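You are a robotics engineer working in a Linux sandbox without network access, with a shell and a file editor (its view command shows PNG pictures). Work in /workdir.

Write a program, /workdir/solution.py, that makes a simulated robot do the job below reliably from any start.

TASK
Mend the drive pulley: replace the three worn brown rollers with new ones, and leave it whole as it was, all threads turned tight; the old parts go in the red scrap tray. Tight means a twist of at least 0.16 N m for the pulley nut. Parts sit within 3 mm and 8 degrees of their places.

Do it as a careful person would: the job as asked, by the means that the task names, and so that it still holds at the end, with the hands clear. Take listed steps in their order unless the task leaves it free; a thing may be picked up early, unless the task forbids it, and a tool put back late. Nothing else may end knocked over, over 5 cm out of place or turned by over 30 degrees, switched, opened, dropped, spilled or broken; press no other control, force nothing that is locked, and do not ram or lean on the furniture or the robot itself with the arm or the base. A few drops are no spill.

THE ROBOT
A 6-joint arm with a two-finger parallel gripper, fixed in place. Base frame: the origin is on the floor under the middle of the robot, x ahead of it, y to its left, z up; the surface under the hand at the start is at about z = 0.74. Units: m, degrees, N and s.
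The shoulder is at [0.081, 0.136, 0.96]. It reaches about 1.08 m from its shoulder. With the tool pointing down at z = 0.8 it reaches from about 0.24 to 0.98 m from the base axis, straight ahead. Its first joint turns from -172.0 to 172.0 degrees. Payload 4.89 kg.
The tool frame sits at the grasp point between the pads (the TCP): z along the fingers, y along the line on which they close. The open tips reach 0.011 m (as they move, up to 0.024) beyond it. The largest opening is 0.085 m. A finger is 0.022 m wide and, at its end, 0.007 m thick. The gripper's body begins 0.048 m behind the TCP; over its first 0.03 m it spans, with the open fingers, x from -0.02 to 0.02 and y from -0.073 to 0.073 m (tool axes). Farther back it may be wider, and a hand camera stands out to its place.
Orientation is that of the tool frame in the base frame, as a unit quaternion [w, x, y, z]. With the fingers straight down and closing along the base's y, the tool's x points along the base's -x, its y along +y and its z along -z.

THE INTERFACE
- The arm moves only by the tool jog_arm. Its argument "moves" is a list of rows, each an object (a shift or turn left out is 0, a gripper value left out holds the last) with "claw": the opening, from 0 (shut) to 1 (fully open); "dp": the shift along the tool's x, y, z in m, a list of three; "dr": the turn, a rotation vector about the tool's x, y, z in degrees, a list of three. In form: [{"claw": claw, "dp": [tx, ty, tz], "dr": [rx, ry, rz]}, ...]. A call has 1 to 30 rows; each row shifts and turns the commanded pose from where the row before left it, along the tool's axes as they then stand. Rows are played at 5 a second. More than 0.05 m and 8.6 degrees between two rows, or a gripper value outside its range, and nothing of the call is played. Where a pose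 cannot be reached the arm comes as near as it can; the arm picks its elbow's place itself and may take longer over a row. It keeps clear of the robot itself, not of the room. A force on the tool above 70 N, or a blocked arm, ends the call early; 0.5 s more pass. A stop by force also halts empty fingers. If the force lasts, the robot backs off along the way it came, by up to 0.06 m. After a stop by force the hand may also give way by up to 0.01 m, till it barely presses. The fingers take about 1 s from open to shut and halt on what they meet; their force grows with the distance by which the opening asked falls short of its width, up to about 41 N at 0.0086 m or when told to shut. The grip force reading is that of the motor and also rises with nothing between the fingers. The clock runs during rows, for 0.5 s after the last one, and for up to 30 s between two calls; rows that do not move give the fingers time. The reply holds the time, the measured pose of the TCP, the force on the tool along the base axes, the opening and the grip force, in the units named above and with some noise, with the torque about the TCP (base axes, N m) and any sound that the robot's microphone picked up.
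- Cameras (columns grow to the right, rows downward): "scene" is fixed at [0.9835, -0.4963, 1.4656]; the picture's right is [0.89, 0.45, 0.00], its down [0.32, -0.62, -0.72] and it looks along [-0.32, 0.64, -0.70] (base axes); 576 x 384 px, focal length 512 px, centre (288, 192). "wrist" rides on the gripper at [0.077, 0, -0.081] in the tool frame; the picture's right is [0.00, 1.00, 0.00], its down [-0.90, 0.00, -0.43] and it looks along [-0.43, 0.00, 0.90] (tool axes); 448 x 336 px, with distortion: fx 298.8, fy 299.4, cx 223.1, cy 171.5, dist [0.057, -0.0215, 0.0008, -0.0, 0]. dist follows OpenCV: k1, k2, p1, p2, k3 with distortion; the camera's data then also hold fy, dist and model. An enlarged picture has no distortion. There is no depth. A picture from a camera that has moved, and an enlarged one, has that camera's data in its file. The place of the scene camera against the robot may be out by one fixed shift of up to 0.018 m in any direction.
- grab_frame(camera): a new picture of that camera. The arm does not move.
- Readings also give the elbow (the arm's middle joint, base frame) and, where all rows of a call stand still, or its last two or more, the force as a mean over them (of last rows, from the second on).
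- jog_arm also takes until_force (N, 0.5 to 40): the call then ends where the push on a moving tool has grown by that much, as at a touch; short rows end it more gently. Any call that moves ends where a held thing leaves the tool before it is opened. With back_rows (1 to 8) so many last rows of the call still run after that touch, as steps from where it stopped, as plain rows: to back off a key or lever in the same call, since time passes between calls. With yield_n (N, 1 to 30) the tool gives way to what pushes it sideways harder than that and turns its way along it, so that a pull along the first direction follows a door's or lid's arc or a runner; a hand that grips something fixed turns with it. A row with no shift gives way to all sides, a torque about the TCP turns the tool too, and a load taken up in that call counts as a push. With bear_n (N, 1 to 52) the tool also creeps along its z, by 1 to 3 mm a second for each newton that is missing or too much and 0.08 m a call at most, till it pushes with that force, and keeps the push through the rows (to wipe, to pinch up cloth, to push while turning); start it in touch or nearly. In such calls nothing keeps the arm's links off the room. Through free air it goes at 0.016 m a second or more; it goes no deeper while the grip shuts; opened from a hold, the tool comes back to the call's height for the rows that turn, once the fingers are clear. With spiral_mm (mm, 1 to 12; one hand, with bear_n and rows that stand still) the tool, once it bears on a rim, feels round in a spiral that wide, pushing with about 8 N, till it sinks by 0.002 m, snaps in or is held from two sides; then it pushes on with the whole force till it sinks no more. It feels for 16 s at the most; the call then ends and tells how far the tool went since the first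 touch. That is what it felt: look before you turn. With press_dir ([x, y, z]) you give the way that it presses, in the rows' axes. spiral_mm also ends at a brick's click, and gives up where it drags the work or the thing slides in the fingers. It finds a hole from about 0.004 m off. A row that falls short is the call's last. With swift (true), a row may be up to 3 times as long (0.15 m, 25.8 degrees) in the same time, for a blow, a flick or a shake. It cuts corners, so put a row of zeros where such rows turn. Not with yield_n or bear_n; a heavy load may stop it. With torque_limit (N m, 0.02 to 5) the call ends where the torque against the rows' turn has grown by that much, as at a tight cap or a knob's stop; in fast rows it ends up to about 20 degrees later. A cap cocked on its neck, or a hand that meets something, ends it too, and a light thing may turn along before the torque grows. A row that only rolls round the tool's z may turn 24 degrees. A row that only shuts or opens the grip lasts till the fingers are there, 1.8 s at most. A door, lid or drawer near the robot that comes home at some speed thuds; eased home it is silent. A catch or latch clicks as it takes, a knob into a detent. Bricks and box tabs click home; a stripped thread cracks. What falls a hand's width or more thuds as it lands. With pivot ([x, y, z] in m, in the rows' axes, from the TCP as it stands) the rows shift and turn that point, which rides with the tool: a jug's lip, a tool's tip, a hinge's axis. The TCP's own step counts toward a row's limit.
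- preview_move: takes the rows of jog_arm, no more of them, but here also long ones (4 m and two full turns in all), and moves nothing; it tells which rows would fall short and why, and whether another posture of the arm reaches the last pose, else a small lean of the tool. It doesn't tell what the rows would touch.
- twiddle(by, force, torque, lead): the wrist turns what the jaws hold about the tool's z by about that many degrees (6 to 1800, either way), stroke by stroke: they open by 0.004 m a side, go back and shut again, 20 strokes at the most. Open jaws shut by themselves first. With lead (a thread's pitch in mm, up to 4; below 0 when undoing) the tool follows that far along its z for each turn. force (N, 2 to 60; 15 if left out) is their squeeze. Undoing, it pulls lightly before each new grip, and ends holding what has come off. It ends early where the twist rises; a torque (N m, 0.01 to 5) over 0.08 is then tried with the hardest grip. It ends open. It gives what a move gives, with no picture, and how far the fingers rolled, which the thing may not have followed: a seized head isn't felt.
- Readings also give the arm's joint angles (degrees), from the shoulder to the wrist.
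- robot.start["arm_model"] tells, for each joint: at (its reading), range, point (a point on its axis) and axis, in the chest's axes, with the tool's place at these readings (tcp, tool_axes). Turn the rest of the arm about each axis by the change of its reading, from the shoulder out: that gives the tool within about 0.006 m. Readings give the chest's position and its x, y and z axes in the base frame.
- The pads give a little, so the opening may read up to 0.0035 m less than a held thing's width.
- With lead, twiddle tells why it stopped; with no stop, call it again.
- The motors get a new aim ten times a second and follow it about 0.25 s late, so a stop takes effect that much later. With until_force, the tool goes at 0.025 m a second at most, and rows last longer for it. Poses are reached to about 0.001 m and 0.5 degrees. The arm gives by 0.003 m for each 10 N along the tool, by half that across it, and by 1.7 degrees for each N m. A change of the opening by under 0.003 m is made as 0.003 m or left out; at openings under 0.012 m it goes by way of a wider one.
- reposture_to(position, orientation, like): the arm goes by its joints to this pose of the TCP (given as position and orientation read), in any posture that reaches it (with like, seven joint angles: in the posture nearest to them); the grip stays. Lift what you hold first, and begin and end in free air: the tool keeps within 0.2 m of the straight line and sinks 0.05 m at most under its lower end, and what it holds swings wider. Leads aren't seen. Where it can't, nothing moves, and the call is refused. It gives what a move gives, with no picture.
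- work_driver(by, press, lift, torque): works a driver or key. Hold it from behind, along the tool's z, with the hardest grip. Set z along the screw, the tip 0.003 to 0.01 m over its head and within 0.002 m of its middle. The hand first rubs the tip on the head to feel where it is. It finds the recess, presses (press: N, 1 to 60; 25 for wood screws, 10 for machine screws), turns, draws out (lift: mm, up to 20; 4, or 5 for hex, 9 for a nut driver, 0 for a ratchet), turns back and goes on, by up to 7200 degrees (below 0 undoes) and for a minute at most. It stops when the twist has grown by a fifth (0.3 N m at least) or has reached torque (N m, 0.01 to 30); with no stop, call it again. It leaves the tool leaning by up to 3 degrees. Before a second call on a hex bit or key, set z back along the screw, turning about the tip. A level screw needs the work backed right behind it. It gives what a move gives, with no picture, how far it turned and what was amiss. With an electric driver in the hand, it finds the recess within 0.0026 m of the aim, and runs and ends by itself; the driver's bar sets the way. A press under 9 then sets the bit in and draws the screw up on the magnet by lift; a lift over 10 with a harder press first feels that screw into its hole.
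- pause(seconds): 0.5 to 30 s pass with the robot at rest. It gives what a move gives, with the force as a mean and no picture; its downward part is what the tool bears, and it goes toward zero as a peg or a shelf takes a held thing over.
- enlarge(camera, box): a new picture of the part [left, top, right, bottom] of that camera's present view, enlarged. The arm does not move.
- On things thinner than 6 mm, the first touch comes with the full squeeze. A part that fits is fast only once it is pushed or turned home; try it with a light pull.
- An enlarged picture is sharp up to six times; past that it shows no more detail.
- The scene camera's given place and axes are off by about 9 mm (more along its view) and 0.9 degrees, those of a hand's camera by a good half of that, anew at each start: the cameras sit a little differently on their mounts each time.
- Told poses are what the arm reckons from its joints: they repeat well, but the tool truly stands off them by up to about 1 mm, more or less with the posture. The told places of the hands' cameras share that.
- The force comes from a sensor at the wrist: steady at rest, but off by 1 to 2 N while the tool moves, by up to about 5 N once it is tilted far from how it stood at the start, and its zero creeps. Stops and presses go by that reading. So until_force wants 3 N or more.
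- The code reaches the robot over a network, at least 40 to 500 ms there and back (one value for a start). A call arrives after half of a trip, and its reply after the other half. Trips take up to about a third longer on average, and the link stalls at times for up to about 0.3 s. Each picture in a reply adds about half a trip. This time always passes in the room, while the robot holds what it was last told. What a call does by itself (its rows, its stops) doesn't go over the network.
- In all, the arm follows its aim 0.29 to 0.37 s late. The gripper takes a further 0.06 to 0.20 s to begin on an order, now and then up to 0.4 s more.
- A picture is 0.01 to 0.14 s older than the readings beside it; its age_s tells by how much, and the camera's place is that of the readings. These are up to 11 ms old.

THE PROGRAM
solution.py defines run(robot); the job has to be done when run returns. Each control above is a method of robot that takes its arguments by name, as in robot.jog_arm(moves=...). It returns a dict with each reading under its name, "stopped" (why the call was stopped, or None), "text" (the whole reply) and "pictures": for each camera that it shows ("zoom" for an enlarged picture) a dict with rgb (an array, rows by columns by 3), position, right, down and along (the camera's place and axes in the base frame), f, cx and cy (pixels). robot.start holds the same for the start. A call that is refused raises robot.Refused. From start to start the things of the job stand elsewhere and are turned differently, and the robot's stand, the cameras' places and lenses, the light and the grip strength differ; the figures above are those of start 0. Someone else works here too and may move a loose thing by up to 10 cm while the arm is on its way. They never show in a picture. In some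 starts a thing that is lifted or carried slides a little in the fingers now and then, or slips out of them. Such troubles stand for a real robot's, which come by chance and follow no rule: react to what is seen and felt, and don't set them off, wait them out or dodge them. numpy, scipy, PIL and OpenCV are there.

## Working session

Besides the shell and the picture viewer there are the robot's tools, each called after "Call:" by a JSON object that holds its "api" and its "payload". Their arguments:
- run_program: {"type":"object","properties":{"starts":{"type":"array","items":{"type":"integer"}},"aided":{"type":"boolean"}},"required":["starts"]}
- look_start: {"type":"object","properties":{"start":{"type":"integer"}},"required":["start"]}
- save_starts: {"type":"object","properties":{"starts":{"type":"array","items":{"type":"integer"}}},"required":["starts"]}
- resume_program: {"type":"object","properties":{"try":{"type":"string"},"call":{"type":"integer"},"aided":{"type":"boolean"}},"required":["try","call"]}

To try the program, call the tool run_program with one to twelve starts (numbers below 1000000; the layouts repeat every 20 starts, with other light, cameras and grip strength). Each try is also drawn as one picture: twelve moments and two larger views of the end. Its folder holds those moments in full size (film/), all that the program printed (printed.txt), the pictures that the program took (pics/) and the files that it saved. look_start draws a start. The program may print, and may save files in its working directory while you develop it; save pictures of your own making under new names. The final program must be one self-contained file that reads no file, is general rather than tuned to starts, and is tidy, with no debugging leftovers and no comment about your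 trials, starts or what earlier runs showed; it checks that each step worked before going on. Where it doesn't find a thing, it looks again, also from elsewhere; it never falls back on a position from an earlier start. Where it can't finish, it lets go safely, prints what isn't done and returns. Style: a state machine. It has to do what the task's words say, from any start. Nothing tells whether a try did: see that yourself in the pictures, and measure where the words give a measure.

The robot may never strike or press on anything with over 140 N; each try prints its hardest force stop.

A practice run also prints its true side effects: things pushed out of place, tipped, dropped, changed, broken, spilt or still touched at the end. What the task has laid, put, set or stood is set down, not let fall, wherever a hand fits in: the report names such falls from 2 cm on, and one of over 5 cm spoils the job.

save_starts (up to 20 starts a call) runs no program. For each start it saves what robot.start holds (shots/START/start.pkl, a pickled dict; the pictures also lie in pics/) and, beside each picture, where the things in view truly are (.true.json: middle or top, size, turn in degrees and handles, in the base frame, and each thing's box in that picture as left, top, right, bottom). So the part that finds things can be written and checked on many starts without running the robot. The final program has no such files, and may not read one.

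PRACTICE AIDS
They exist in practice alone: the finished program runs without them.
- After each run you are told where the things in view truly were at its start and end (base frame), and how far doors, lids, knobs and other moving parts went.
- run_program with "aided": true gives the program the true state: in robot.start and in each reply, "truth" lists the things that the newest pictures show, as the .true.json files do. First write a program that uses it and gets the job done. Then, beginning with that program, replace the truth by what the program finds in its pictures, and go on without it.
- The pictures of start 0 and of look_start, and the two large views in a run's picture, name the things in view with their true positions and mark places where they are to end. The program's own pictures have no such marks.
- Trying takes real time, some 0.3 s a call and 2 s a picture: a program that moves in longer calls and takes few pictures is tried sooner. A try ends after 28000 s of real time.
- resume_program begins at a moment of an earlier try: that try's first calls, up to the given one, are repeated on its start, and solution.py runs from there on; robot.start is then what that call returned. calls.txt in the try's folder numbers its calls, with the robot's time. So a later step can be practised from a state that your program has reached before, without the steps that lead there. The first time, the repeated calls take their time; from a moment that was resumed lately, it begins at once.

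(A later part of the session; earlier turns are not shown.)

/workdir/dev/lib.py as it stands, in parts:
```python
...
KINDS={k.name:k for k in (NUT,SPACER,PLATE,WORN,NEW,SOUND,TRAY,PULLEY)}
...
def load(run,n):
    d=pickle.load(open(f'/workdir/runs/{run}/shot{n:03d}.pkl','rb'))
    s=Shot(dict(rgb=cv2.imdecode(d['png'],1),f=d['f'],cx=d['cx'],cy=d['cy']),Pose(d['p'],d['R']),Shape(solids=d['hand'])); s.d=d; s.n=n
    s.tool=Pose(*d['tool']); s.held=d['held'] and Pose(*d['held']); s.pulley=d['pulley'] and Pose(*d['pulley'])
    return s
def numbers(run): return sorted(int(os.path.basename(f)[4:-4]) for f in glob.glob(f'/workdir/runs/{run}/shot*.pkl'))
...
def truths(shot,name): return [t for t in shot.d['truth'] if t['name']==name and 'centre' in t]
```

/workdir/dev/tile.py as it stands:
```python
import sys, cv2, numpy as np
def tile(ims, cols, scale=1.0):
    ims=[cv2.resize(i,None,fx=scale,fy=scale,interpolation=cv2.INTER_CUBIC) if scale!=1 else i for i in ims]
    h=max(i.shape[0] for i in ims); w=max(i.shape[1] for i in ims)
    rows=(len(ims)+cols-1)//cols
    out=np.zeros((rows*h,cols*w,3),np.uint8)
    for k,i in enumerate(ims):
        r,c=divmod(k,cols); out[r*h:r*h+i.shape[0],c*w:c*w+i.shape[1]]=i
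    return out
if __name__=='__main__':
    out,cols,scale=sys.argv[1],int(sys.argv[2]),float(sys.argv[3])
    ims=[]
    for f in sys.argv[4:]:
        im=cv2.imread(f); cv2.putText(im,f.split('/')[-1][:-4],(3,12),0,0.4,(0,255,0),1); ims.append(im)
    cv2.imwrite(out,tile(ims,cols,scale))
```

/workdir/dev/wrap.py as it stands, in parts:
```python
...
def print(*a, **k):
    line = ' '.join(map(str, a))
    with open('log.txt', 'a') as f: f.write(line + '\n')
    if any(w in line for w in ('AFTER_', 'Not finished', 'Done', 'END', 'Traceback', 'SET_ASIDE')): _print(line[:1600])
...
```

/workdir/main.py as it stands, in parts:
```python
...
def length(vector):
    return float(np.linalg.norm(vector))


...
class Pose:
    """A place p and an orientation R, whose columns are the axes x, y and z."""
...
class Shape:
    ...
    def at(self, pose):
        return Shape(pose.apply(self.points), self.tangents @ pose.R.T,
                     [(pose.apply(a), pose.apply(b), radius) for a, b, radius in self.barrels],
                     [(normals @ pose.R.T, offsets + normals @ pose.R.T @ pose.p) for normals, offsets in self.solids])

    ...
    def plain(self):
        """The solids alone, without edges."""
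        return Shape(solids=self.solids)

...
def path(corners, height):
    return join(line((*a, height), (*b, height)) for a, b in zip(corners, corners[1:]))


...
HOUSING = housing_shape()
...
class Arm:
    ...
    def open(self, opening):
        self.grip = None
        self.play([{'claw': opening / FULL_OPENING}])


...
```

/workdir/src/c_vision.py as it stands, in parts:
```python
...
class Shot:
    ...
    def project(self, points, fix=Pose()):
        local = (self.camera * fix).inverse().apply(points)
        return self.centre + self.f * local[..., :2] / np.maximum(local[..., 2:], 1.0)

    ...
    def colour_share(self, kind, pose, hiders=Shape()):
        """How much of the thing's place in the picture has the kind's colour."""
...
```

```bash
cd /workdir && cat src/a_geometry.py src/c_vision.py; cat dev/mk.sh dev/ed.py
```

```text
"""Renew the three worn rollers of a drive pulley.

The job is a list of steps, each of which takes one part to one goal.  A state machine works them off: it finds the
part in the wrist camera's pictures by fitting the part's edges, takes it, sets it down by touch and checks the result.
Lengths are in mm and angles in degrees; only Arm and Eyes speak the robot's own units.
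"""
import math
from contextlib import suppress
from dataclasses import dataclass

import cv2
import numpy as np
from scipy.spatial.transform import Rotation

X, Y, Z = np.eye(3)


# ---------------------------------------------------------------------------------------------------------- geometry

def length(vector):
    return float(np.linalg.norm(vector))


def unit(vector):
    return vector / (length(vector) + 1e-12)


def level(vector):
    return vector * (1.0, 1.0, 0.0)


def wrap(angle, period=360.0):
    return (angle + period / 2) % period - period / 2


def turn(vector):
    return Rotation.from_rotvec(vector, degrees=True).as_matrix()


def turn_vector(matrix):
    return Rotation.from_matrix(matrix).as_rotvec(degrees=True)


def angle_between(a, b):
    return math.degrees(math.atan2(length(np.cross(a, b)), a @ b))


def swing(a, b):
    """Rotation vector of the shortest turn from direction a to direction b."""
    return unit(np.cross(a, b)) * angle_between(a, b)


def bearing(angle):
    return turn(Z * angle) @ X


class Pose:
    """A place p and an orientation R, whose columns are the axes x, y and z."""

    def __init__(self, p=(0.0, 0.0, 0.0), R=np.eye(3)):
        self.p, self.R = np.array(p, float), R
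        self.x, self.y, self.z = R.T

    @classmethod
    def upright(cls, p, yaw=0.0):
        return cls(p, turn(Z * yaw))

    @classmethod
    def from_axes(cls, p, y, z):
        return cls(p, np.column_stack([np.cross(y, z), y, z]))

    @property
    def yaw(self):
        return math.degrees(math.atan2(self.x[1], self.x[0]))

    def __mul__(self, other):
        return Pose(self.apply(other.p), self.R @ other.R)

    def inverse(self):
        return Pose(-self.p @ self.R, self.R.T)

    def apply(self, points):
        return points @ self.R.T + self.p

    def moved(self, shift):
        return Pose(self.p + shift, self.R)

    def raised_to(self, height):
        return self.moved(Z * (height - self.p[2]))

    def turned(self, vector, pivot=None):
        pivot, R = self.p if pivot is None else pivot, turn(vector)
        return Pose(pivot + R @ (self.p - pivot), R @ self.R)


class Shape:
    """Edges to look for in pictures, and convex solids that hide edges and stand in the hand's way."""

    def __init__(self, points=(), tangents=(), barrels=(), solids=()):
        self.points, self.tangents = np.reshape(points, (-1, 3)), np.reshape(tangents, (-1, 3))
        self.barrels, self.solids = list(barrels), list(solids)

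    def __add__(self, other):
        return Shape(np.vstack([self.points, other.points]), np.vstack([self.tangents, other.tangents]),
                     self.barrels + other.barrels, self.solids + other.solids)

    def at(self, pose):
        return Shape(pose.apply(self.points), self.tangents @ pose.R.T,
                     [(pose.apply(a), pose.apply(b), radius) for a, b, radius in self.barrels],
                     [(normals @ pose.R.T, offsets + normals @ pose.R.T @ pose.p) for normals, offsets in self.solids])

    def around(self, count, first=0.0):
        return join(self.at(Pose.upright((0, 0, 0), first + 360 * i / count)) for i in range(count))

    def plain(self):
        """The solids alone, without edges."""
        return Shape(solids=self.solids)

    def hides(self, points, eye):
        hidden = np.zeros(len(points), bool)
        for normals, offsets in self.solids:
            slope = (eye - points) @ normals.T + 1e-9
            crossing = (offsets - 0.15 - points @ normals.T) / slope
            hidden |= np.where(slope < 0, crossing, 0).max(1) < np.where(slope > 0, crossing, 1).min(1)
        return hidden

    def outline(self, eye):
        """Points and tangents of the edges and silhouettes that show from eye."""
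        drawing = Shape(self.points, self.tangents)
        for a, b, radius in self.barrels:
            axis = unit(b - a)
            out = eye - a - axis * ((eye - a) @ axis)
            if length(out) > 2 * radius:
                cosine = radius / length(out)
                for side in (-1, 1):
                    offset = radius * (cosine * unit(out) + side * math.sqrt(1 - cosine ** 2) * np.cross(axis, unit(out)))
                    drawing += line(a + offset, b + offset)
        seen = ~self.hides(drawing.points, eye)
        return drawing.points[seen], drawing.tangents[seen]

    def distance(self, points):
        """A lower bound of the gap between the points and the solids; below zero they overlap."""
        return min((points @ normals.T - offsets).max(1).min() for normals, offsets in self.solids)


def join(shapes):
    return sum(shapes, Shape())


def line(a, b):
    a, b = np.array(a, float), np.array(b, float)
    count = int(np.clip(length(b - a) / 1.8, 1, 16))
    return Shape(a + np.outer((np.arange(count) + 0.5) / count, b - a), np.tile(unit(b - a), (count, 1)))


def path(corners, height):
    return join(line((*a, height), (*b, height)) for a, b in zip(corners, corners[1:]))


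def polygon(count, radius, first=0.0):
    return [radius * bearing(first + 360 * i / count)[:2] for i in range(count)]


def ring(radius, height):
    spokes = np.array([(*corner, 0) for corner in polygon(int(np.clip(3 * radius, 12, 72)), 1.0)])
    return Shape(radius * spokes + height * Z, np.cross(Z, spokes))


def prism(corners, bottom, top):
    """A solid on a convex polygon whose corners run anticlockwise."""
    corners = np.array([(*corner, 0.0) for corner in corners])
    normals = np.array([unit(np.cross(side, Z)) for side in np.roll(corners, -1, 0) - corners])
    return Shape(solids=[(np.vstack([normals, Z, -Z]), np.append((normals * corners).sum(1), (top, -bottom)))])


def block(x, y, z):
    return prism([(x[0], y[0]), (x[1], y[0]), (x[1], y[1]), (x[0], y[1])], *z)


def cylinder(radius, bottom, top):
    return prism(polygon(24, radius), bottom, top) + Shape(barrels=[(bottom * Z, top * Z, radius)])


def disc(radius, bottom, top):
    return cylinder(radius, bottom, top) + ring(radius, bottom) + ring(radius, top)


# ------------------------------------------------------------------------------------------------------------ vision

def tones(rgb):
    """Warmth and greenness, which do not depend on the brightness."""
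    return np.log(np.maximum(rgb, 0) + 4.0) @ np.array([[1.0, -1.0], [0.0, 2.0], [-1.0, -1.0]])


def likeness(rgb, colour):
    """1 where the colour is within the given ranges, falling to 0 outside them."""
    low, high = np.transpose(colour)
    tone = tones(rgb)
    return np.exp(-(np.maximum(np.maximum(low - tone, tone - high), 0) ** 2).sum(-1) / 0.12 ** 2)


def gradients(rgb, blur):
    image = cv2.GaussianBlur(np.sqrt(np.maximum(rgb, 0)), (0, 0), blur)
    return [cv2.Sobel(image, cv2.CV_32F, dx, 1 - dx, scale=1 / 8) for dx in (1, 0)]


def grain(gx, gy):
    """The size of gradient that the camera's noise explains."""
    return max(0.04, 2.5 * float(np.percentile(np.sqrt((gx ** 2 + gy ** 2).sum(-1)), 30)))


def direction_field(rgb, blur):
    """Per pixel a complex number: twice the angle of the edge's normal, with a size near 1 where the edge is clear."""
    gx, gy = gradients(rgb, blur)
    return ((gx + 1j * gy) ** 2).sum(-1) / ((gx ** 2 + gy ** 2).sum(-1) + (1.5 * grain(gx, gy)) ** 2)


def sample(image, pixels, how=cv2.INTER_LINEAR):
    return cv2.remap(image, pixels[..., 0].astype(np.float32), pixels[..., 1].astype(np.float32), how,
                     borderMode=cv2.BORDER_REPLICATE)


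class Shot:
    """A picture without distortion, the pose of its camera, and the fingers that were in front of it."""

    def __init__(self, picture, camera, hand):
        self.rgb = picture['rgb'].astype(np.float32)
        self.f, self.centre = picture['f'], np.array([picture['cx'], picture['cy']]) - 0.5
        self.size = np.array(self.rgb.shape[1::-1])
        self.camera, self.hand = camera, hand
        self.gx, self.gy = gradients(self.rgb, 0.8)
        self.grain = grain(self.gx, self.gy)

    def project(self, points, fix=Pose()):
        local = (self.camera * fix).inverse().apply(points)
        return self.centre + self.f * local[..., :2] / np.maximum(local[..., 2:], 1.0)

    def scale(self, point):
        """Pixels for each mm at that point."""
        return self.f / length(point - self.camera.p)

    def on_level(self, pixel, height):
        ray = self.camera.R @ np.append((pixel - self.centre) / self.f, 1.0)
        return self.camera.p + ray * (height - self.camera.p[2]) / ray[2]

    def shows(self, points, hiders=Shape(), fix=Pose()):
        pixels = self.project(points, fix)
        inside = np.all((pixels > 2) & (pixels < self.size - 3), -1)
        return inside & ~(self.hand + hiders).hides(points, (self.camera * fix).p)

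    def outline(self, shape, pose, hiders, fix=Pose()):
        """The shape's visible edge points, with their pixels and their normals in the picture."""
        points, tangents = shape.outline(pose.inverse().apply((self.camera * fix).p))
        pixels = self.project(pose.apply(points), fix)
        run = self.project(pose.apply(points + 0.1 * tangents), fix) - pixels
        size = np.linalg.norm(run, axis=1)
        keep = self.shows(pose.apply(points), hiders, fix) & (size > 0.04 * self.scale(pose.p))
        return points[keep], pixels[keep], run[keep, ::-1] * (1, -1) / size[keep, None]

    def edges(self, pixels, normals, reach):
        """For each pixel, how far along its normal the likeliest edge lies; nan where there is none."""
        if not len(pixels):
            return np.zeros(0)
        steps = np.arange(-reach - 0.25, reach + 0.3, 0.25)
        tangents = normals[:, ::-1] * (1, -1)
        lanes = [(pixels + side * tangents)[:, None] + steps[:, None] * normals[:, None] for side in (-1.5, 0, 1.5)]
        gx, gy = (sum(sample(image, lane, cv2.INTER_CUBIC) for lane in lanes) / 3 for image in (self.gx, self.gy))
        nx, ny = normals.T[:, :, None, None]
        strength = np.sqrt(np.maximum(((gx * nx + gy * ny) ** 2 - 2 * (gx * ny - gy * nx) ** 2).sum(-1), 0))
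        middle = strength[:, 1:-1]
        peaks = (middle > strength[:, :-2]) & (middle >= strength[:, 2:]) & (middle > self.grain)
        merit = peaks * np.sqrt(middle) * np.exp(-(steps[1:-1] / reach) ** 2)
        return np.where(peaks.any(1), steps[1:-1][merit.argmax(1)], np.nan)

    def coverage(self, shape, pose, hiders=Shape()):
        """The share of the shape's visible edges that the picture bears out."""
        _, pixels, normals = self.outline(shape, pose, hiders)
        offsets = self.edges(pixels, normals, max(1.25, 0.35 * self.scale(pose.p)))
        return np.isfinite(offsets).sum() / max(len(offsets), 24)

    def colour_share(self, kind, pose, hiders=Shape()):
        """How much of the thing's place in the picture has the kind's colour."""
        steps = np.linspace(-0.7, 0.7, 9) * kind.radius
        points = pose.p + np.array([a * self.camera.x + b * self.camera.y for a in steps for b in steps])
        points += np.outer(np.ones(len(points)), unit(self.camera.p - pose.p) * kind.half)
        points = points[self.shows(points, hiders)]
        if not len(points):
            return 0.0
        return float(likeness(sample(self.rgb, self.project(points)[None]), kind.colour).mean())

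    def flatten(self, centre, half, cell):
        """The picture laid on the level plane through centre: colours, places, and which of them are seen."""
        steps = np.arange(-half, half + cell / 2, cell)
        places = centre + np.stack([*np.meshgrid(steps, steps), np.zeros((len(steps),) * 2)], -1)
        image = cv2.GaussianBlur(self.rgb, (0, 0), max(0.5, 0.4 * cell * self.scale(centre)))
        seen = self.shows(places.reshape(-1, 3)).reshape(places.shape[:2])
        return sample(image, self.project(places)), places, seen


def spots(shot, kind, centre, half, count):
    """Scores and places of the roundish patches of the kind's size and colour on the level plane through centre."""
    image, places, seen = shot.flatten(centre, half, kind.radius / 6)
    offsets = np.arange(-12, 13) / 6
    offsets = offsets + 1j * offsets[:, None]
    radii = np.abs(offsets)

    def mean(values, mask, weights=1.0):
        return cv2.filter2D(values.astype(np.float32), -1, mask * weights / mask.sum(), borderType=cv2.BORDER_CONSTANT)

    like, field = likeness(image, kind.colour) * seen, direction_field(image, 0.8) * seen
    patch = mean(like, radii < 0.8) - 0.5 * mean(like, (radii > 1.5) & (radii < 2))
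    rim, doubled = (radii > 0.6) & (radii < 1.35), np.exp(2j * np.angle(offsets))
    roundness = mean(field.real, rim, doubled.real) + mean(field.imag, rim, doubled.imag)
    score = np.maximum(patch, 0) * np.maximum(roundness, 0)
    peaks = (score == cv2.dilate(score, np.ones((9, 9), np.uint8))) & (score > 0.01)
    return sorted(zip(score[peaks], places[peaks]), key=lambda spot: -spot[0])[:count]


def sweep(shot, shape, poses, span, hiders=Shape()):
    """The poses, each slid on its level by up to span to where it suits the picture, the best suited first."""
    reach = span * shot.scale(poses[0].p)
    step = max(1.0, reach / 12)
    field = direction_field(shot.rgb, max(1.0, 0.6 * step))
    field = np.dstack([field.real, field.imag])
    steps = np.arange(-reach, reach + step / 2, step)
    shifts = np.stack(np.meshgrid(steps, steps), -1).reshape(-1, 2)
    results = []
    for pose in poses:
        _, pixels, normals = shot.outline(shape, pose, hiders)
        if len(pixels):
            doubled = (normals[:, 0] + 1j * normals[:, 1]) ** 2
            values = sample(field, pixels + shifts[:, None])
            scores = (values[..., 0] @ doubled.real + values[..., 1] @ doubled.imag) / (len(pixels) + 20)
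            place = shot.on_level(shot.project(pose.p) + shifts[scores.argmax()], pose.p[2])
            results.append((scores.max(), Pose(place, pose.R)))
    return [pose for _, pose in sorted(results, key=lambda result: -result[0])] or poses


def fit(shots, shape, pose, spread, hiders=Shape(), axes=np.eye(3), starts=None):
    """Fit the shape's edges to the shots and return its pose and a correction of the camera's pose.

    spread tells how far the pose may be off: three shifts and three turns along the given axes, and six more for the
    camera if that is to be corrected too.  starts gives, for each shot, the pose at which to look for edges first.
    """
    spread = np.maximum(spread, 1e-3)
    change = np.zeros(len(spread))

    def model(values):
        fix = Pose(values[6:9], turn(values[9:])) if len(values) > 6 else Pose()
        return pose.moved(axes @ values[:3]).turned(axes @ values[3:6]), fix

    def residuals(values):
        part, fix = model(values)
        return np.concatenate([((shot.project(part.apply(points), fix) - targets) * normals).sum(1)
                               for shot, points, targets, normals in matches])

    for reach in (2, 3, 2.5, 2, 1.5) if starts else (5, 4, 3, 2, 1.5):
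        part, fix = model(change)
        matches = []
        for shot, start in zip(shots, starts or [part] * len(shots)):
            points, pixels, normals = shot.outline(shape, start, hiders, fix)
            offsets = shot.edges(pixels, normals, reach)
            found = np.isfinite(offsets)
            matches.append((shot, points[found], (pixels + offsets[:, None] * normals)[found], normals[found]))
        starts = None
        errors = residuals(change)
        slopes = np.column_stack([residuals(change + 0.01 * e) - errors for e in np.eye(len(change))]) / 0.01
        weights = np.ones(len(errors))
        for _ in range(5):
            weighted = slopes.T * weights / 2.0 ** 2
            step = np.linalg.solve(weighted @ slopes + np.diag(spread ** -2.0), -weighted @ errors - change / spread ** 2)
            weights = 1 / (1 + ((errors + slopes @ step) / (0.35 * reach)) ** 2)
        change += step
    return model(change)


def match(shot, shape, poses, span, spread, hiders=Shape(), axes=np.eye(3)):
    """The coverage and the pose of the best fit that begins near one of the poses."""
    fits = [fit([shot], shape, pose, spread, hiders, axes)[0] for pose in sweep(shot, shape, poses, span, hiders)[:3]]
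    return max(((shot.coverage(shape, pose, hiders), pose) for pose in fits), key=lambda result: result[0])


def match_turned(shot, kind, pose, span, spread, hiders=Shape(), axes=np.eye(3)):
    """The same for a thing near that pose, however it is turned about its own axis."""
    rough = sweep(shot, kind.shape, [pose], span, hiders)[0]
    return match(shot, kind.shape, [Pose(rough.p, rough.R @ R) for R in spins(kind)], min(span, 4), spread, hiders, axes)


class Mat:
    """A map of where the work mat round the pulley is bare, known by its prevailing, cool colour."""
    CELL = 3.0

    def __init__(self, shots, centre):
        flats = [shot.flatten(centre, 390, self.CELL) for shot in shots]
        self.places = flats[0][1]
        self.radii = self.distances(centre)
        near = np.vstack([tones(image)[seen & (self.radii > 90) & (self.radii < 200)] for image, _, seen in flats])
        counts, *bins = np.histogram2d(*near.T, 50, [(-0.7, 0.2), (-0.35, 0.55)])
        peak = np.unravel_index(cv2.GaussianBlur(counts, (0, 0), 2).argmax(), counts.shape)
        tone = np.array([edges[i] + 0.009 for edges, i in zip(bins, peak)])
        bare = np.any([seen & (np.linalg.norm(tones(image) - tone, axis=-1) < 0.12) for image, _, seen in flats], 0)
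        bare = (cv2.medianBlur(bare.astype(np.uint8), 5) > 0) & (self.radii > 90)
        patches = cv2.connectedComponents(bare.astype(np.uint8))[1]
        self.bare = bare & np.isin(patches, patches[bare & (self.radii < 130)])
        hull = cv2.convexHull(cv2.findNonZero((self.bare | (self.radii < 90)).astype(np.uint8)))
        self.outside = self.depth(cv2.fillConvexPoly(np.ones(bare.shape, np.uint8), hull, 0))
        self.border = (self.outside > 0) & (self.depth(~self.bare) < 30)

    def depth(self, mask):
        """For each place, how far it lies inside the mask."""
        return self.CELL * cv2.distanceTransform(mask.astype(np.uint8), cv2.DIST_L2, 5)

    def distances(self, place):
        return np.linalg.norm(level(self.places - place), axis=-1)

    def near(self, place):
        distances = self.distances(place)
        return self.outside.flat[distances.argmin()] + distances.min() < 75

    def block(self, place, radius):
        self.bare &= self.distances(place) > radius

    def free_places(self, need, filled):
        """Places with that much room beside the filled circles: first those near the pulley, the robot, and no edge."""
        free = self.radii < 385
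        for place, radius in filled:
            free &= self.distances(place) > radius
        cost = self.radii + 4 * np.maximum(max(need, 40) + 15 - self.depth(free & self.bare), 0)
        cost += np.maximum(self.distances(np.zeros(3)) - 820, 0)
        fits = self.depth(free & (self.bare | self.border)) > need
        return self.places[fits][np.argsort(cost[fits])]

#!/bin/bash
# mk.sh [STOP_AT] [VERBOSE]   builds solution.py with the development wrapper; mk.sh final builds it without
cd /workdir; cat src/[a-z]_*.py > main.py
if [ "$1" = final ]; then cp main.py solution.py; else { cat main.py; echo; echo "STOP_AT='$1'; VERBOSE=${2:-0}; DROPS=${3:-0}; SEED=${4:-0}"; cat dev/wrap.py; } > solution.py; fi
python3 -m py_compile solution.py && wc -l main.py
def sub(name, *pairs):
    p=f'/workdir/src/{name}.py'; s=open(p).read()
    for a,b in zip(pairs[::2],pairs[1::2]):
        assert s.count(a)==1,(s.count(a),a)
        s=s.replace(a,b)
    open(p,'w').write(s)
```

```bash
cd /workdir && cat dev/lib.py dev/wrap.py dev/stat.py; ls runs | tail -40 | tr '\n' ' '; df -h /workdir | tail -1; du -sh runs; nproc
```

```text
import sys,pickle,json,glob,os,time,numpy as np,cv2
PARTS=[f for f in sorted(glob.glob('/workdir/src/[a-z]_*.py'))]
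exec(compile(''.join(open(f).read() for f in PARTS),'/workdir/main.py','exec'))
open('/workdir/main.py','w').write(''.join(open(f).read() for f in PARTS))
from tile import tile
KINDS={k.name:k for k in (NUT,SPACER,PLATE,WORN,NEW,SOUND,TRAY,PULLEY)}
TN={'worn brown roller':WORN,'new blue roller':NEW,'red scrap tray':TRAY,'pulley nut':NUT,'spacer ring':SPACER,'ramp plate':PLATE,'white roller':SOUND}
def load(run,n):
    d=pickle.load(open(f'/workdir/runs/{run}/shot{n:03d}.pkl','rb'))
    s=Shot(dict(rgb=cv2.imdecode(d['png'],1),f=d['f'],cx=d['cx'],cy=d['cy']),Pose(d['p'],d['R']),Shape(solids=d['hand'])); s.d=d; s.n=n
    s.tool=Pose(*d['tool']); s.held=d['held'] and Pose(*d['held']); s.pulley=d['pulley'] and Pose(*d['pulley'])
    return s
def numbers(run): return sorted(int(os.path.basename(f)[4:-4]) for f in glob.glob(f'/workdir/runs/{run}/shot*.pkl'))
def draw(shot,items=(),k=1.0,hiders=Shape(),label=''):
    im=cv2.resize(shot.rgb[...,::-1].astype(np.uint8),None,fx=k,fy=k,interpolation=cv2.INTER_CUBIC if k>1 else cv2.INTER_AREA)
    for (shape,pose),col in zip(items,[(0,255,0),(255,0,255),(0,255,255),(255,255,0)]*5):
        for u,v in (shot.outline(shape,pose,hiders)[1]+.5)*k-.5: cv2.circle(im,(int(u*16),int(v*16)),16,col,-1,cv2.LINE_AA,4)
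    cv2.putText(im,f"{shot.n} {shot.d['state']} {label}",(3,12),0,0.4,(0,255,0),1)
    return im
def truths(shot,name): return [t for t in shot.d['truth'] if t['name']==name and 'centre' in t]


# ===== development wrapper =====
import pickle as _pickle, time as _time, traceback as _tb
_G = dict(t=0.0, truth=[], n=0, shots=[], calls=0)
_print = print; _log = []
def print(*a, **k):
    line = ' '.join(map(str, a))
    with open('log.txt', 'a') as f: f.write(line + '\n')
    if any(w in line for w in ('AFTER_', 'Not finished', 'Done', 'END', 'Traceback', 'SET_ASIDE')): _print(line[:1600])
_NAMES = {'worn roller': 'worn brown roller', 'new roller': 'new blue roller', 'scrap tray': 'red scrap tray', 'drive pulley': 'ramp plate'}
def _f(v, d=1): return '[' + ' '.join(f'{x:.{d}f}' for x in v) + ']'
class _Robot:
    def __init__(s, robot):
        s._r = robot; s.Refused = robot.Refused; s.start = robot.start
    def __getattr__(s, name):
        def call(**kw):
            job = _G['job']
            if DROPS and name == 'jog_arm' and _G.get('state') == 'carry' and job.arm.grip and len(kw['moves']) > 3 and not getattr(job.step, 'dropped', 0) and _G['rng'].random() < DROPS:
                job.step.dropped = 1; k = int(_G['rng'].integers(1, len(kw['moves']) - 1)); rows = [dict(m) for m in kw['moves'][:k + 1]]
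                rows[k]['claw'] = (job.arm.width + 4) / 85
                r = s._r.jog_arm(**dict(kw, moves=rows)); r = s._r.jog_arm(moves=[{'claw': 0.0}]); r['stopped'] = f'SIMULATED drop at row {k} of {len(kw["moves"])}'; _G['calls'] += 1
            else: r = getattr(s._r, name)(**kw)
            _G['calls'] += 1
            if 'time' in r: _G['t'] = r['time']
            if r.get('pictures'): _G['truth'] = r.get('truth') or []
            if name == 'jog_arm' and (VERBOSE or r['stopped'] and 'as much as was asked' not in r['stopped']):
                print(f"      c{_G['calls']} t{r['time']} jog{len(kw['moves'])} p{_f(np.array(r['position'])*1e3)} j7 {r['joint angles'][6]} F{_f(r['force'])} Tz {r['torque'][2]} w {r['gripper_width']*1e3:.1f} {(r['stopped'] or '')[:110]}")
            if name == 'jog_arm':
                for l in r['text'].split('\n'):
                    if 'sound' in l.lower() or 'microphone' in l.lower() or 'hear' in l.lower(): print('      SOUND', _G['t'], l[:150])
            return r
        return call
def _true(kind, p):
    T = [t for t in _G['truth'] if t['name'] == _NAMES.get(kind.name, kind.name) and 'centre' in t]
    if not T: return 'no truth'
    t = min(T, key=lambda t: length(np.array(t['centre']) * 1e3 - p))
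    return f"err{_f(p - np.array(t['centre']) * 1e3)} yaw {t['yaw']:.0f} tilt {t['tilt']}"
_shot_init = Shot.__init__
def _init(s, picture, camera, hand):
    _shot_init(s, picture, camera, hand); s.n = _G['calls']
    _pickle.dump(dict(png=cv2.imencode('.png', picture['rgb'])[1], f=picture['f'], cx=picture['cx'], cy=picture['cy'], p=camera.p, R=camera.R, hand=hand.solids, truth=_G['truth'],
                      tool=(_G['job'].arm.pose.p, _G['job'].arm.pose.R), width=_G['job'].arm.width, state=_G.get('state'), step=str(_G['job'].steps[0]) if _G['job'].steps else '',
                      parts=[(q.kind.name, q.pose and (q.pose.p, q.pose.R)) for q in _G['job'].parts], pulley=_G['job'].pulley and (_G['job'].pulley.p, _G['job'].pulley.R),
                      held=_G['job'].held and (_G['job'].held.p, _G['job'].held.R)), open(f'shot{s.n:03d}.pkl', 'wb'))
Shot.__init__ = _init
_match = match
def match(shot, shape, poses, *a, **k):
    c, pose = _match(shot, shape, poses, *a, **k)
    kinds = [q for q in (NUT, SPACER, PLATE, WORN, NEW, SOUND, TRAY, PULLEY) if q.shape is shape]
    if kinds: print(f"    s{shot.n} {kinds[0].name} cov {c:.2f} at{_f(pose.p)} d{_f(pose.p - poses[0].p)} yaw {pose.yaw:.1f} axis{_f(pose.z, 2)} {_true(kinds[0], pose.p) if shot.n == _G['calls'] else ''}")
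    return c, pose
_fit = fit
def fit(shots, shape, pose, spread, hiders=Shape(), *a, **k):
    r = _fit(shots, shape, pose, spread, hiders, *a, **k)
    if len(shots) > 1:
        kind = [q for q in (NUT, SPACER, PLATE, WORN, NEW, SOUND, TRAY, PULLEY) if q.shape is shape]
        print(f"    joint at{_f(r[0].p)} yaw {r[0].yaw:.1f} axis{_f(r[0].z, 2)}", _true(kind[0], r[0].p) if kind else '', f"fix{_f(r[1].p, 2)}{_f(turn_vector(r[1].R), 2)}" if len(spread) > 6 else 'cov' + _f([s.coverage(shape, r[0], hiders) for s in shots], 2))
    return r
_feel = Arm.feel
def _feel2(s, goal, *a, **k):
    left = _feel(s, goal, *a, **k); print(f"    feel left {left if left is None else round(left, 1)} off{_f(s.pose.p - goal.p)} F {s.push}"); return left
Arm.feel = _feel2
def _trace(name):
    old = getattr(Job, name)
    def new(s, *a):
        _G['state'] = name
        print(f"{_G['t']:.0f}s c{_G['calls']} {name.upper()} {s.steps[0] if s.steps else ''} w {s.arm.width:.1f} z {s.arm.pose.p[2]:.1f} roll {roll_of(s.arm.pose):.0f} F {s.arm.push} T {s.arm.twist}")
        if name == STOP_AT: return None
        return old(s, *a)
    setattr(Job, name, new)
for _n in 'find_pulley survey inspect check_rollers check_all locate approach grasp carry set_aside align fit_in set_down release unscrew start_nut screw_on tighten after_slip after_bump finish give_up'.split():
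    if hasattr(Job, _n): _trace(_n)
def run(robot):
    _G['rng'] = np.random.default_rng(int(robot.start['pictures']['wrist']['rgb'].sum()) + SEED)
    job = Job(_Robot(robot)); _G['job'] = job
    try: job.run()
    except Exception: print(_tb.format_exc()[-1500:] + 'Traceback')
    print('END t', _G['t'], 'bench', round(job.bench, 2), 'calls', _G['calls'])
    if job.mat: cv2.imwrite('bare.png', job.mat.bare.astype(np.uint8) * 255)
import sys,re,glob,collections,numpy as np
C=collections.defaultdict(list)
for d in sorted(sum((glob.glob(f'/workdir/runs/{p}_*') for p in sys.argv[1:]),[])):
    L=open(d+'/log.txt').read().split('\n'); st=''; n=collections.Counter(); notes=[]
    for l in L:
        m=re.match(r'(\d+)s c(\d+) ([A-Z_]+) (.*?) w ',l)
        if m: st=m[3]; n[st]+=1; step=m[4]
        m=re.match(r'\s+s(\d+) (.*?) cov ([\d.]+)',l)
        if m:
            C[(m[2],st)].append(float(m[3]))
            if float(m[3])<0.66: notes.append(f's{m[1]} {st} {m[2]} {m[3]}')
        m=re.match(r'\s+feel left (\S+)',l)
        if m and st in('GRASP',) and m[1]!='None': notes.append(f'{st} {step} left {m[1]}')
        if m and st in('FIT_IN','SET_DOWN','START_NUT') and (m[1]=='None' or abs(float(m[1]))>1.5): notes.append(f'{st} {step} left {m[1]}')
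        if 'SOUND' in l: notes.append(l.strip()[:70])
    print(d[14:],{k.lower():v for k,v in n.items() if k in('LOCATE','GRASP','CARRY','UNSCREW','START_NUT','SCREW_ON','TIGHTEN','AFTER_SLIP','AFTER_BUMP','SET_ASIDE')},'|','; '.join(notes)[:700])
for k,v in sorted(C.items()): print(k,len(v),np.percentile(v,[0,10,50]).round(2))
010_start8 011_start0 012_start0 012_start1 012_start8 013_start0 014_start2 014_start3 014_start4 014_start5 014_start6 014_start8 015_start4 015_start7 016_start4 016_start7 016_start9 017_start7 018_start7 019_start7 020_start10 020_start11 020_start12 020_start13 020_start14 020_start15 021_start0 021_start15 021_start16 021_start17 021_start18 021_start19 022_start18 023_start18 024_start0 024_start18 025_start1 025_start17 025_start18 025_start38 /dev/vda        252G  2.5G   79G   3% /
1.1G	runs
2
```

```bash
cd /workdir/dev && cat > t_col.py <<'E'
from lib import *
import collections
C=collections.defaultdict(list)
for run in sorted(os.path.basename(d) for p in ('016','020','021','025') for d in glob.glob(f'/workdir/runs/{p}_*')):
    for n in numbers(run):
        d=pickle.load(open(f'/workdir/runs/{run}/shot{n:03d}.pkl','rb'))
        if d['state'] not in('approach','release','check_rollers'): continue
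        s=load(run,n)
        if d['state']=='check_rollers':
            hid=HOUSING.at(s.pulley).plain()
            for name,p in d['parts']:
                if p and name in('white roller','new roller'): C[name,'check'].append((s.colour_share(KINDS[name],Pose(*p)),run,n))
        else:
            name=d['step'].split(' to the ')[0]; k=KINDS[name]
            T=truths(s,{'worn roller':'worn brown roller','new roller':'new blue roller'}.get(name,name))
            if not T: continue
            t=min(T,key=lambda t:length(s.project(np.array(t['centre'])*1e3)-s.size/2))
            C[name,d['state']].append((s.colour_share(k,Pose(np.array(t['centre'])*1e3)),run,n))
for k,v in sorted(C.items()):
    v.sort(); print(k,len(v),[(round(a,2),r[2:],n) for a,r,n in v[:4]],round(v[len(v)//2][0],2))
E
python3 t_col.py
```

```text
('new roller', 'approach') 85 [(0.76, '0_start12', 161), (0.8, '1_start16', 161), (0.8, '5_start17', 280), (0.8, '0_start12', 197)] 0.97
('new roller', 'check') 45 [(0.85, '0_start10', 212), (0.86, '1_start0', 222), (0.89, '1_start16', 212), (0.89, '6_start4', 213)] 0.91
('new roller', 'release') 47 [(0.64, '0_start10', 172), (0.64, '0_start10', 210), (0.65, '6_start9', 183), (0.66, '0_start12', 171)] 0.88
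('pulley nut', 'approach') 34 [(0.81, '5_start17', 351), (0.83, '6_start9', 261), (0.85, '1_start17', 78), (0.89, '0_start13', 245)] 0.96
('pulley nut', 'release') 18 [(0.81, '6_start9', 77), (0.84, '1_start17', 88), (0.84, '5_start17', 77), (0.88, '0_start13', 77)] 0.96
('ramp plate', 'approach') 49 [(0.77, '0_start10', 216), (0.77, '1_start17', 104), (0.79, '0_start15', 95), (0.79, '1_start0', 105)] 0.83
('ramp plate', 'release') 32 [(0.78, '1_start0', 248), (0.79, '5_start17', 103), (0.8, '5_start1', 103), (0.8, '1_start17', 114)] 0.83
('spacer ring', 'approach') 33 [(0.78, '0_start10', 80), (0.78, '5_start18', 81), (0.81, '5_start38', 79), (0.81, '1_start16', 80)] 0.87
('spacer ring', 'release') 32 [(0.78, '5_start1', 361), (0.79, '0_start10', 248), (0.81, '5_start18', 258), (0.83, '6_start7', 274)] 0.88
('white roller', 'check') 45 [(0.95, '5_start18', 228), (0.95, '5_start18', 228), (0.96, '0_start12', 209), (0.96, '1_start0', 222)] 0.98
('worn roller', 'approach') 82 [(0.05, '5_start1', 211), (0.05, '5_start1', 174), (0.05, '5_start1', 181), (0.05, '5_start1', 193)] 0.73
('worn roller', 'release') 51 [(0.68, '6_start7', 183), (0.68, '6_start7', 128), (0.69, '6_start7', 168), (0.71, '1_start16', 123)] 0.89
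```

```bash
cd /workdir && grep -n -E "^[0-9]+s c(1[5-9][0-9]|2[0-3][0-9]) " runs/025_start1/log.txt | cut -c1-110 | head -60; grep -E "s(174|181|193|211) " runs/025_start1/log.txt | cut -c1-170
```

```text
206:253s c150 AFTER_SLIP worn roller to the tray w 0.0 z 876.3 roll 7 F 0.6 T 0.02
207:253s c150 LOCATE worn roller to the tray w 0.0 z 876.3 roll 7 F 0.6 T 0.02
212:254s c153 APPROACH worn roller to the tray w 73.9 z 876.1 roll 6 F -0.7 T -0.01
216:257s c155 GRASP worn roller to the tray w 29.3 z 794.6 roll -26 F -0.2 T 0.05
223:271s c160 LOCATE worn roller to the tray w 29.3 z 799.1 roll 37 F -0.1 T 0.02
231:273s c164 APPROACH worn roller to the tray w 85.1 z 876.2 roll 37 F 0.5 T 0.0
235:277s c166 GRASP worn roller to the tray w 28.8 z 799.2 roll 5 F 0.6 T 0.02
240:281s c169 LOCATE worn roller to the tray w 28.8 z 798.4 roll 5 F 0.6 T 0.02
244:284s c172 APPROACH worn roller to the tray w 85.1 z 876.3 roll 5 F 0.3 T 0.0
248:287s c174 LOCATE worn roller to the tray w 29.7 z 798.3 roll -59 F -0.7 T 0.05
259:290s c179 APPROACH worn roller to the tray w 85.1 z 876.4 roll -60 F -0.1 T 0.01
263:295s c181 LOCATE worn roller to the tray w 29.3 z 797.9 roll -59 F -0.7 T 0.04
267:298s c184 APPROACH worn roller to the tray w 84.7 z 876.1 roll -60 F -0.1 T 0.0
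271:300s c186 LOCATE worn roller to the tray w 29.3 z 798.7 roll -59 F -0.8 T 0.04
282:303s c191 APPROACH worn roller to the tray w 85.1 z 876.9 roll -60 F -0.2 T 0.0
286:307s c193 LOCATE worn roller to the tray w 29.3 z 798.3 roll -60 F -0.7 T 0.03
297:310s c198 APPROACH worn roller to the tray w 85.1 z 876.0 roll -60 F -0.2 T -0.01
301:315s c200 GRASP worn roller to the tray w 28.8 z 799.3 roll 38 F 0.7 T 0.02
308:327s c205 LOCATE worn roller to the tray w 29.7 z 798.8 roll 37 F 1.3 T -0.01
316:330s c209 APPROACH worn roller to the tray w 84.7 z 876.0 roll 37 F -0.3 T -0.01
320:334s c211 LOCATE worn roller to the tray w 29.3 z 799.3 roll -59 F -0.8 T 0.08
326:337s c215 APPROACH worn roller to the tray w 85.1 z 876.0 roll -60 F 0.0 T -0.02
330:340s c217 GRASP worn roller to the tray w 29.3 z 795.6 roll 5 F 0.4 T 0.03
335:346s c220 LOCATE worn roller to the tray w 29.3 z 798.6 roll -59 F -1.7 T 0.07
336:346s c220 LOCATE worn roller to the tray w 29.3 z 798.6 roll -59 F -1.7 T 0.07
337:346s c220 APPROACH worn roller to the tray w 29.3 z 798.6 roll -59 F -1.7 T 0.07
341:350s c223 GRASP worn roller to the tray w 18.5 z 859.5 roll 37 F 0.3 T 0.01
346:356s c226 CARRY worn roller to the tray w 14.7 z 809.3 roll 38 F 0.7 T 0.02
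353:366s c231 SET_DOWN worn roller to the tray w 14.7 z 805.2 roll -20 F 0.1 T 0.02
357:370s c233 RELEASE worn roller to the tray w 14.7 z 776.5 roll -21 F -0.1 T 0.05
361:373s c236 LOCATE new roller to the pulley w 23.5 z 805.9 roll -21 F -0.2 T 0.01
    s174 worn roller cov 0.17 at[687.3 -687.1 751.2] d[-14.1 -10.9 0.1] yaw 0.0 axis[0.02 -0.04 1.00] err[-14.7 -11.1 0.2] yaw 125 tilt 0
    s181 worn roller cov 0.29 at[687.1 -686.4 751.2] d[-14.2 -10.2 0.1] yaw 0.3 axis[0.02 -0.03 1.00] err[-14.9 -10.4 0.2] yaw 125 tilt 0
    s193 worn roller cov 0.21 at[686.9 -684.2 751.0] d[-14.3 -8.2 -0.1] yaw 0.8 axis[0.02 -0.03 1.00] err[-15.1 -8.2 0.0] yaw 125 tilt 0
    s211 worn roller cov 0.08 at[689.3 -683.4 751.7] d[-14.4 -7.6 0.1] yaw 0.9 axis[-0.03 -0.04 1.00] err[-14.7 -7.4 0.7] yaw 124 tilt 0
```

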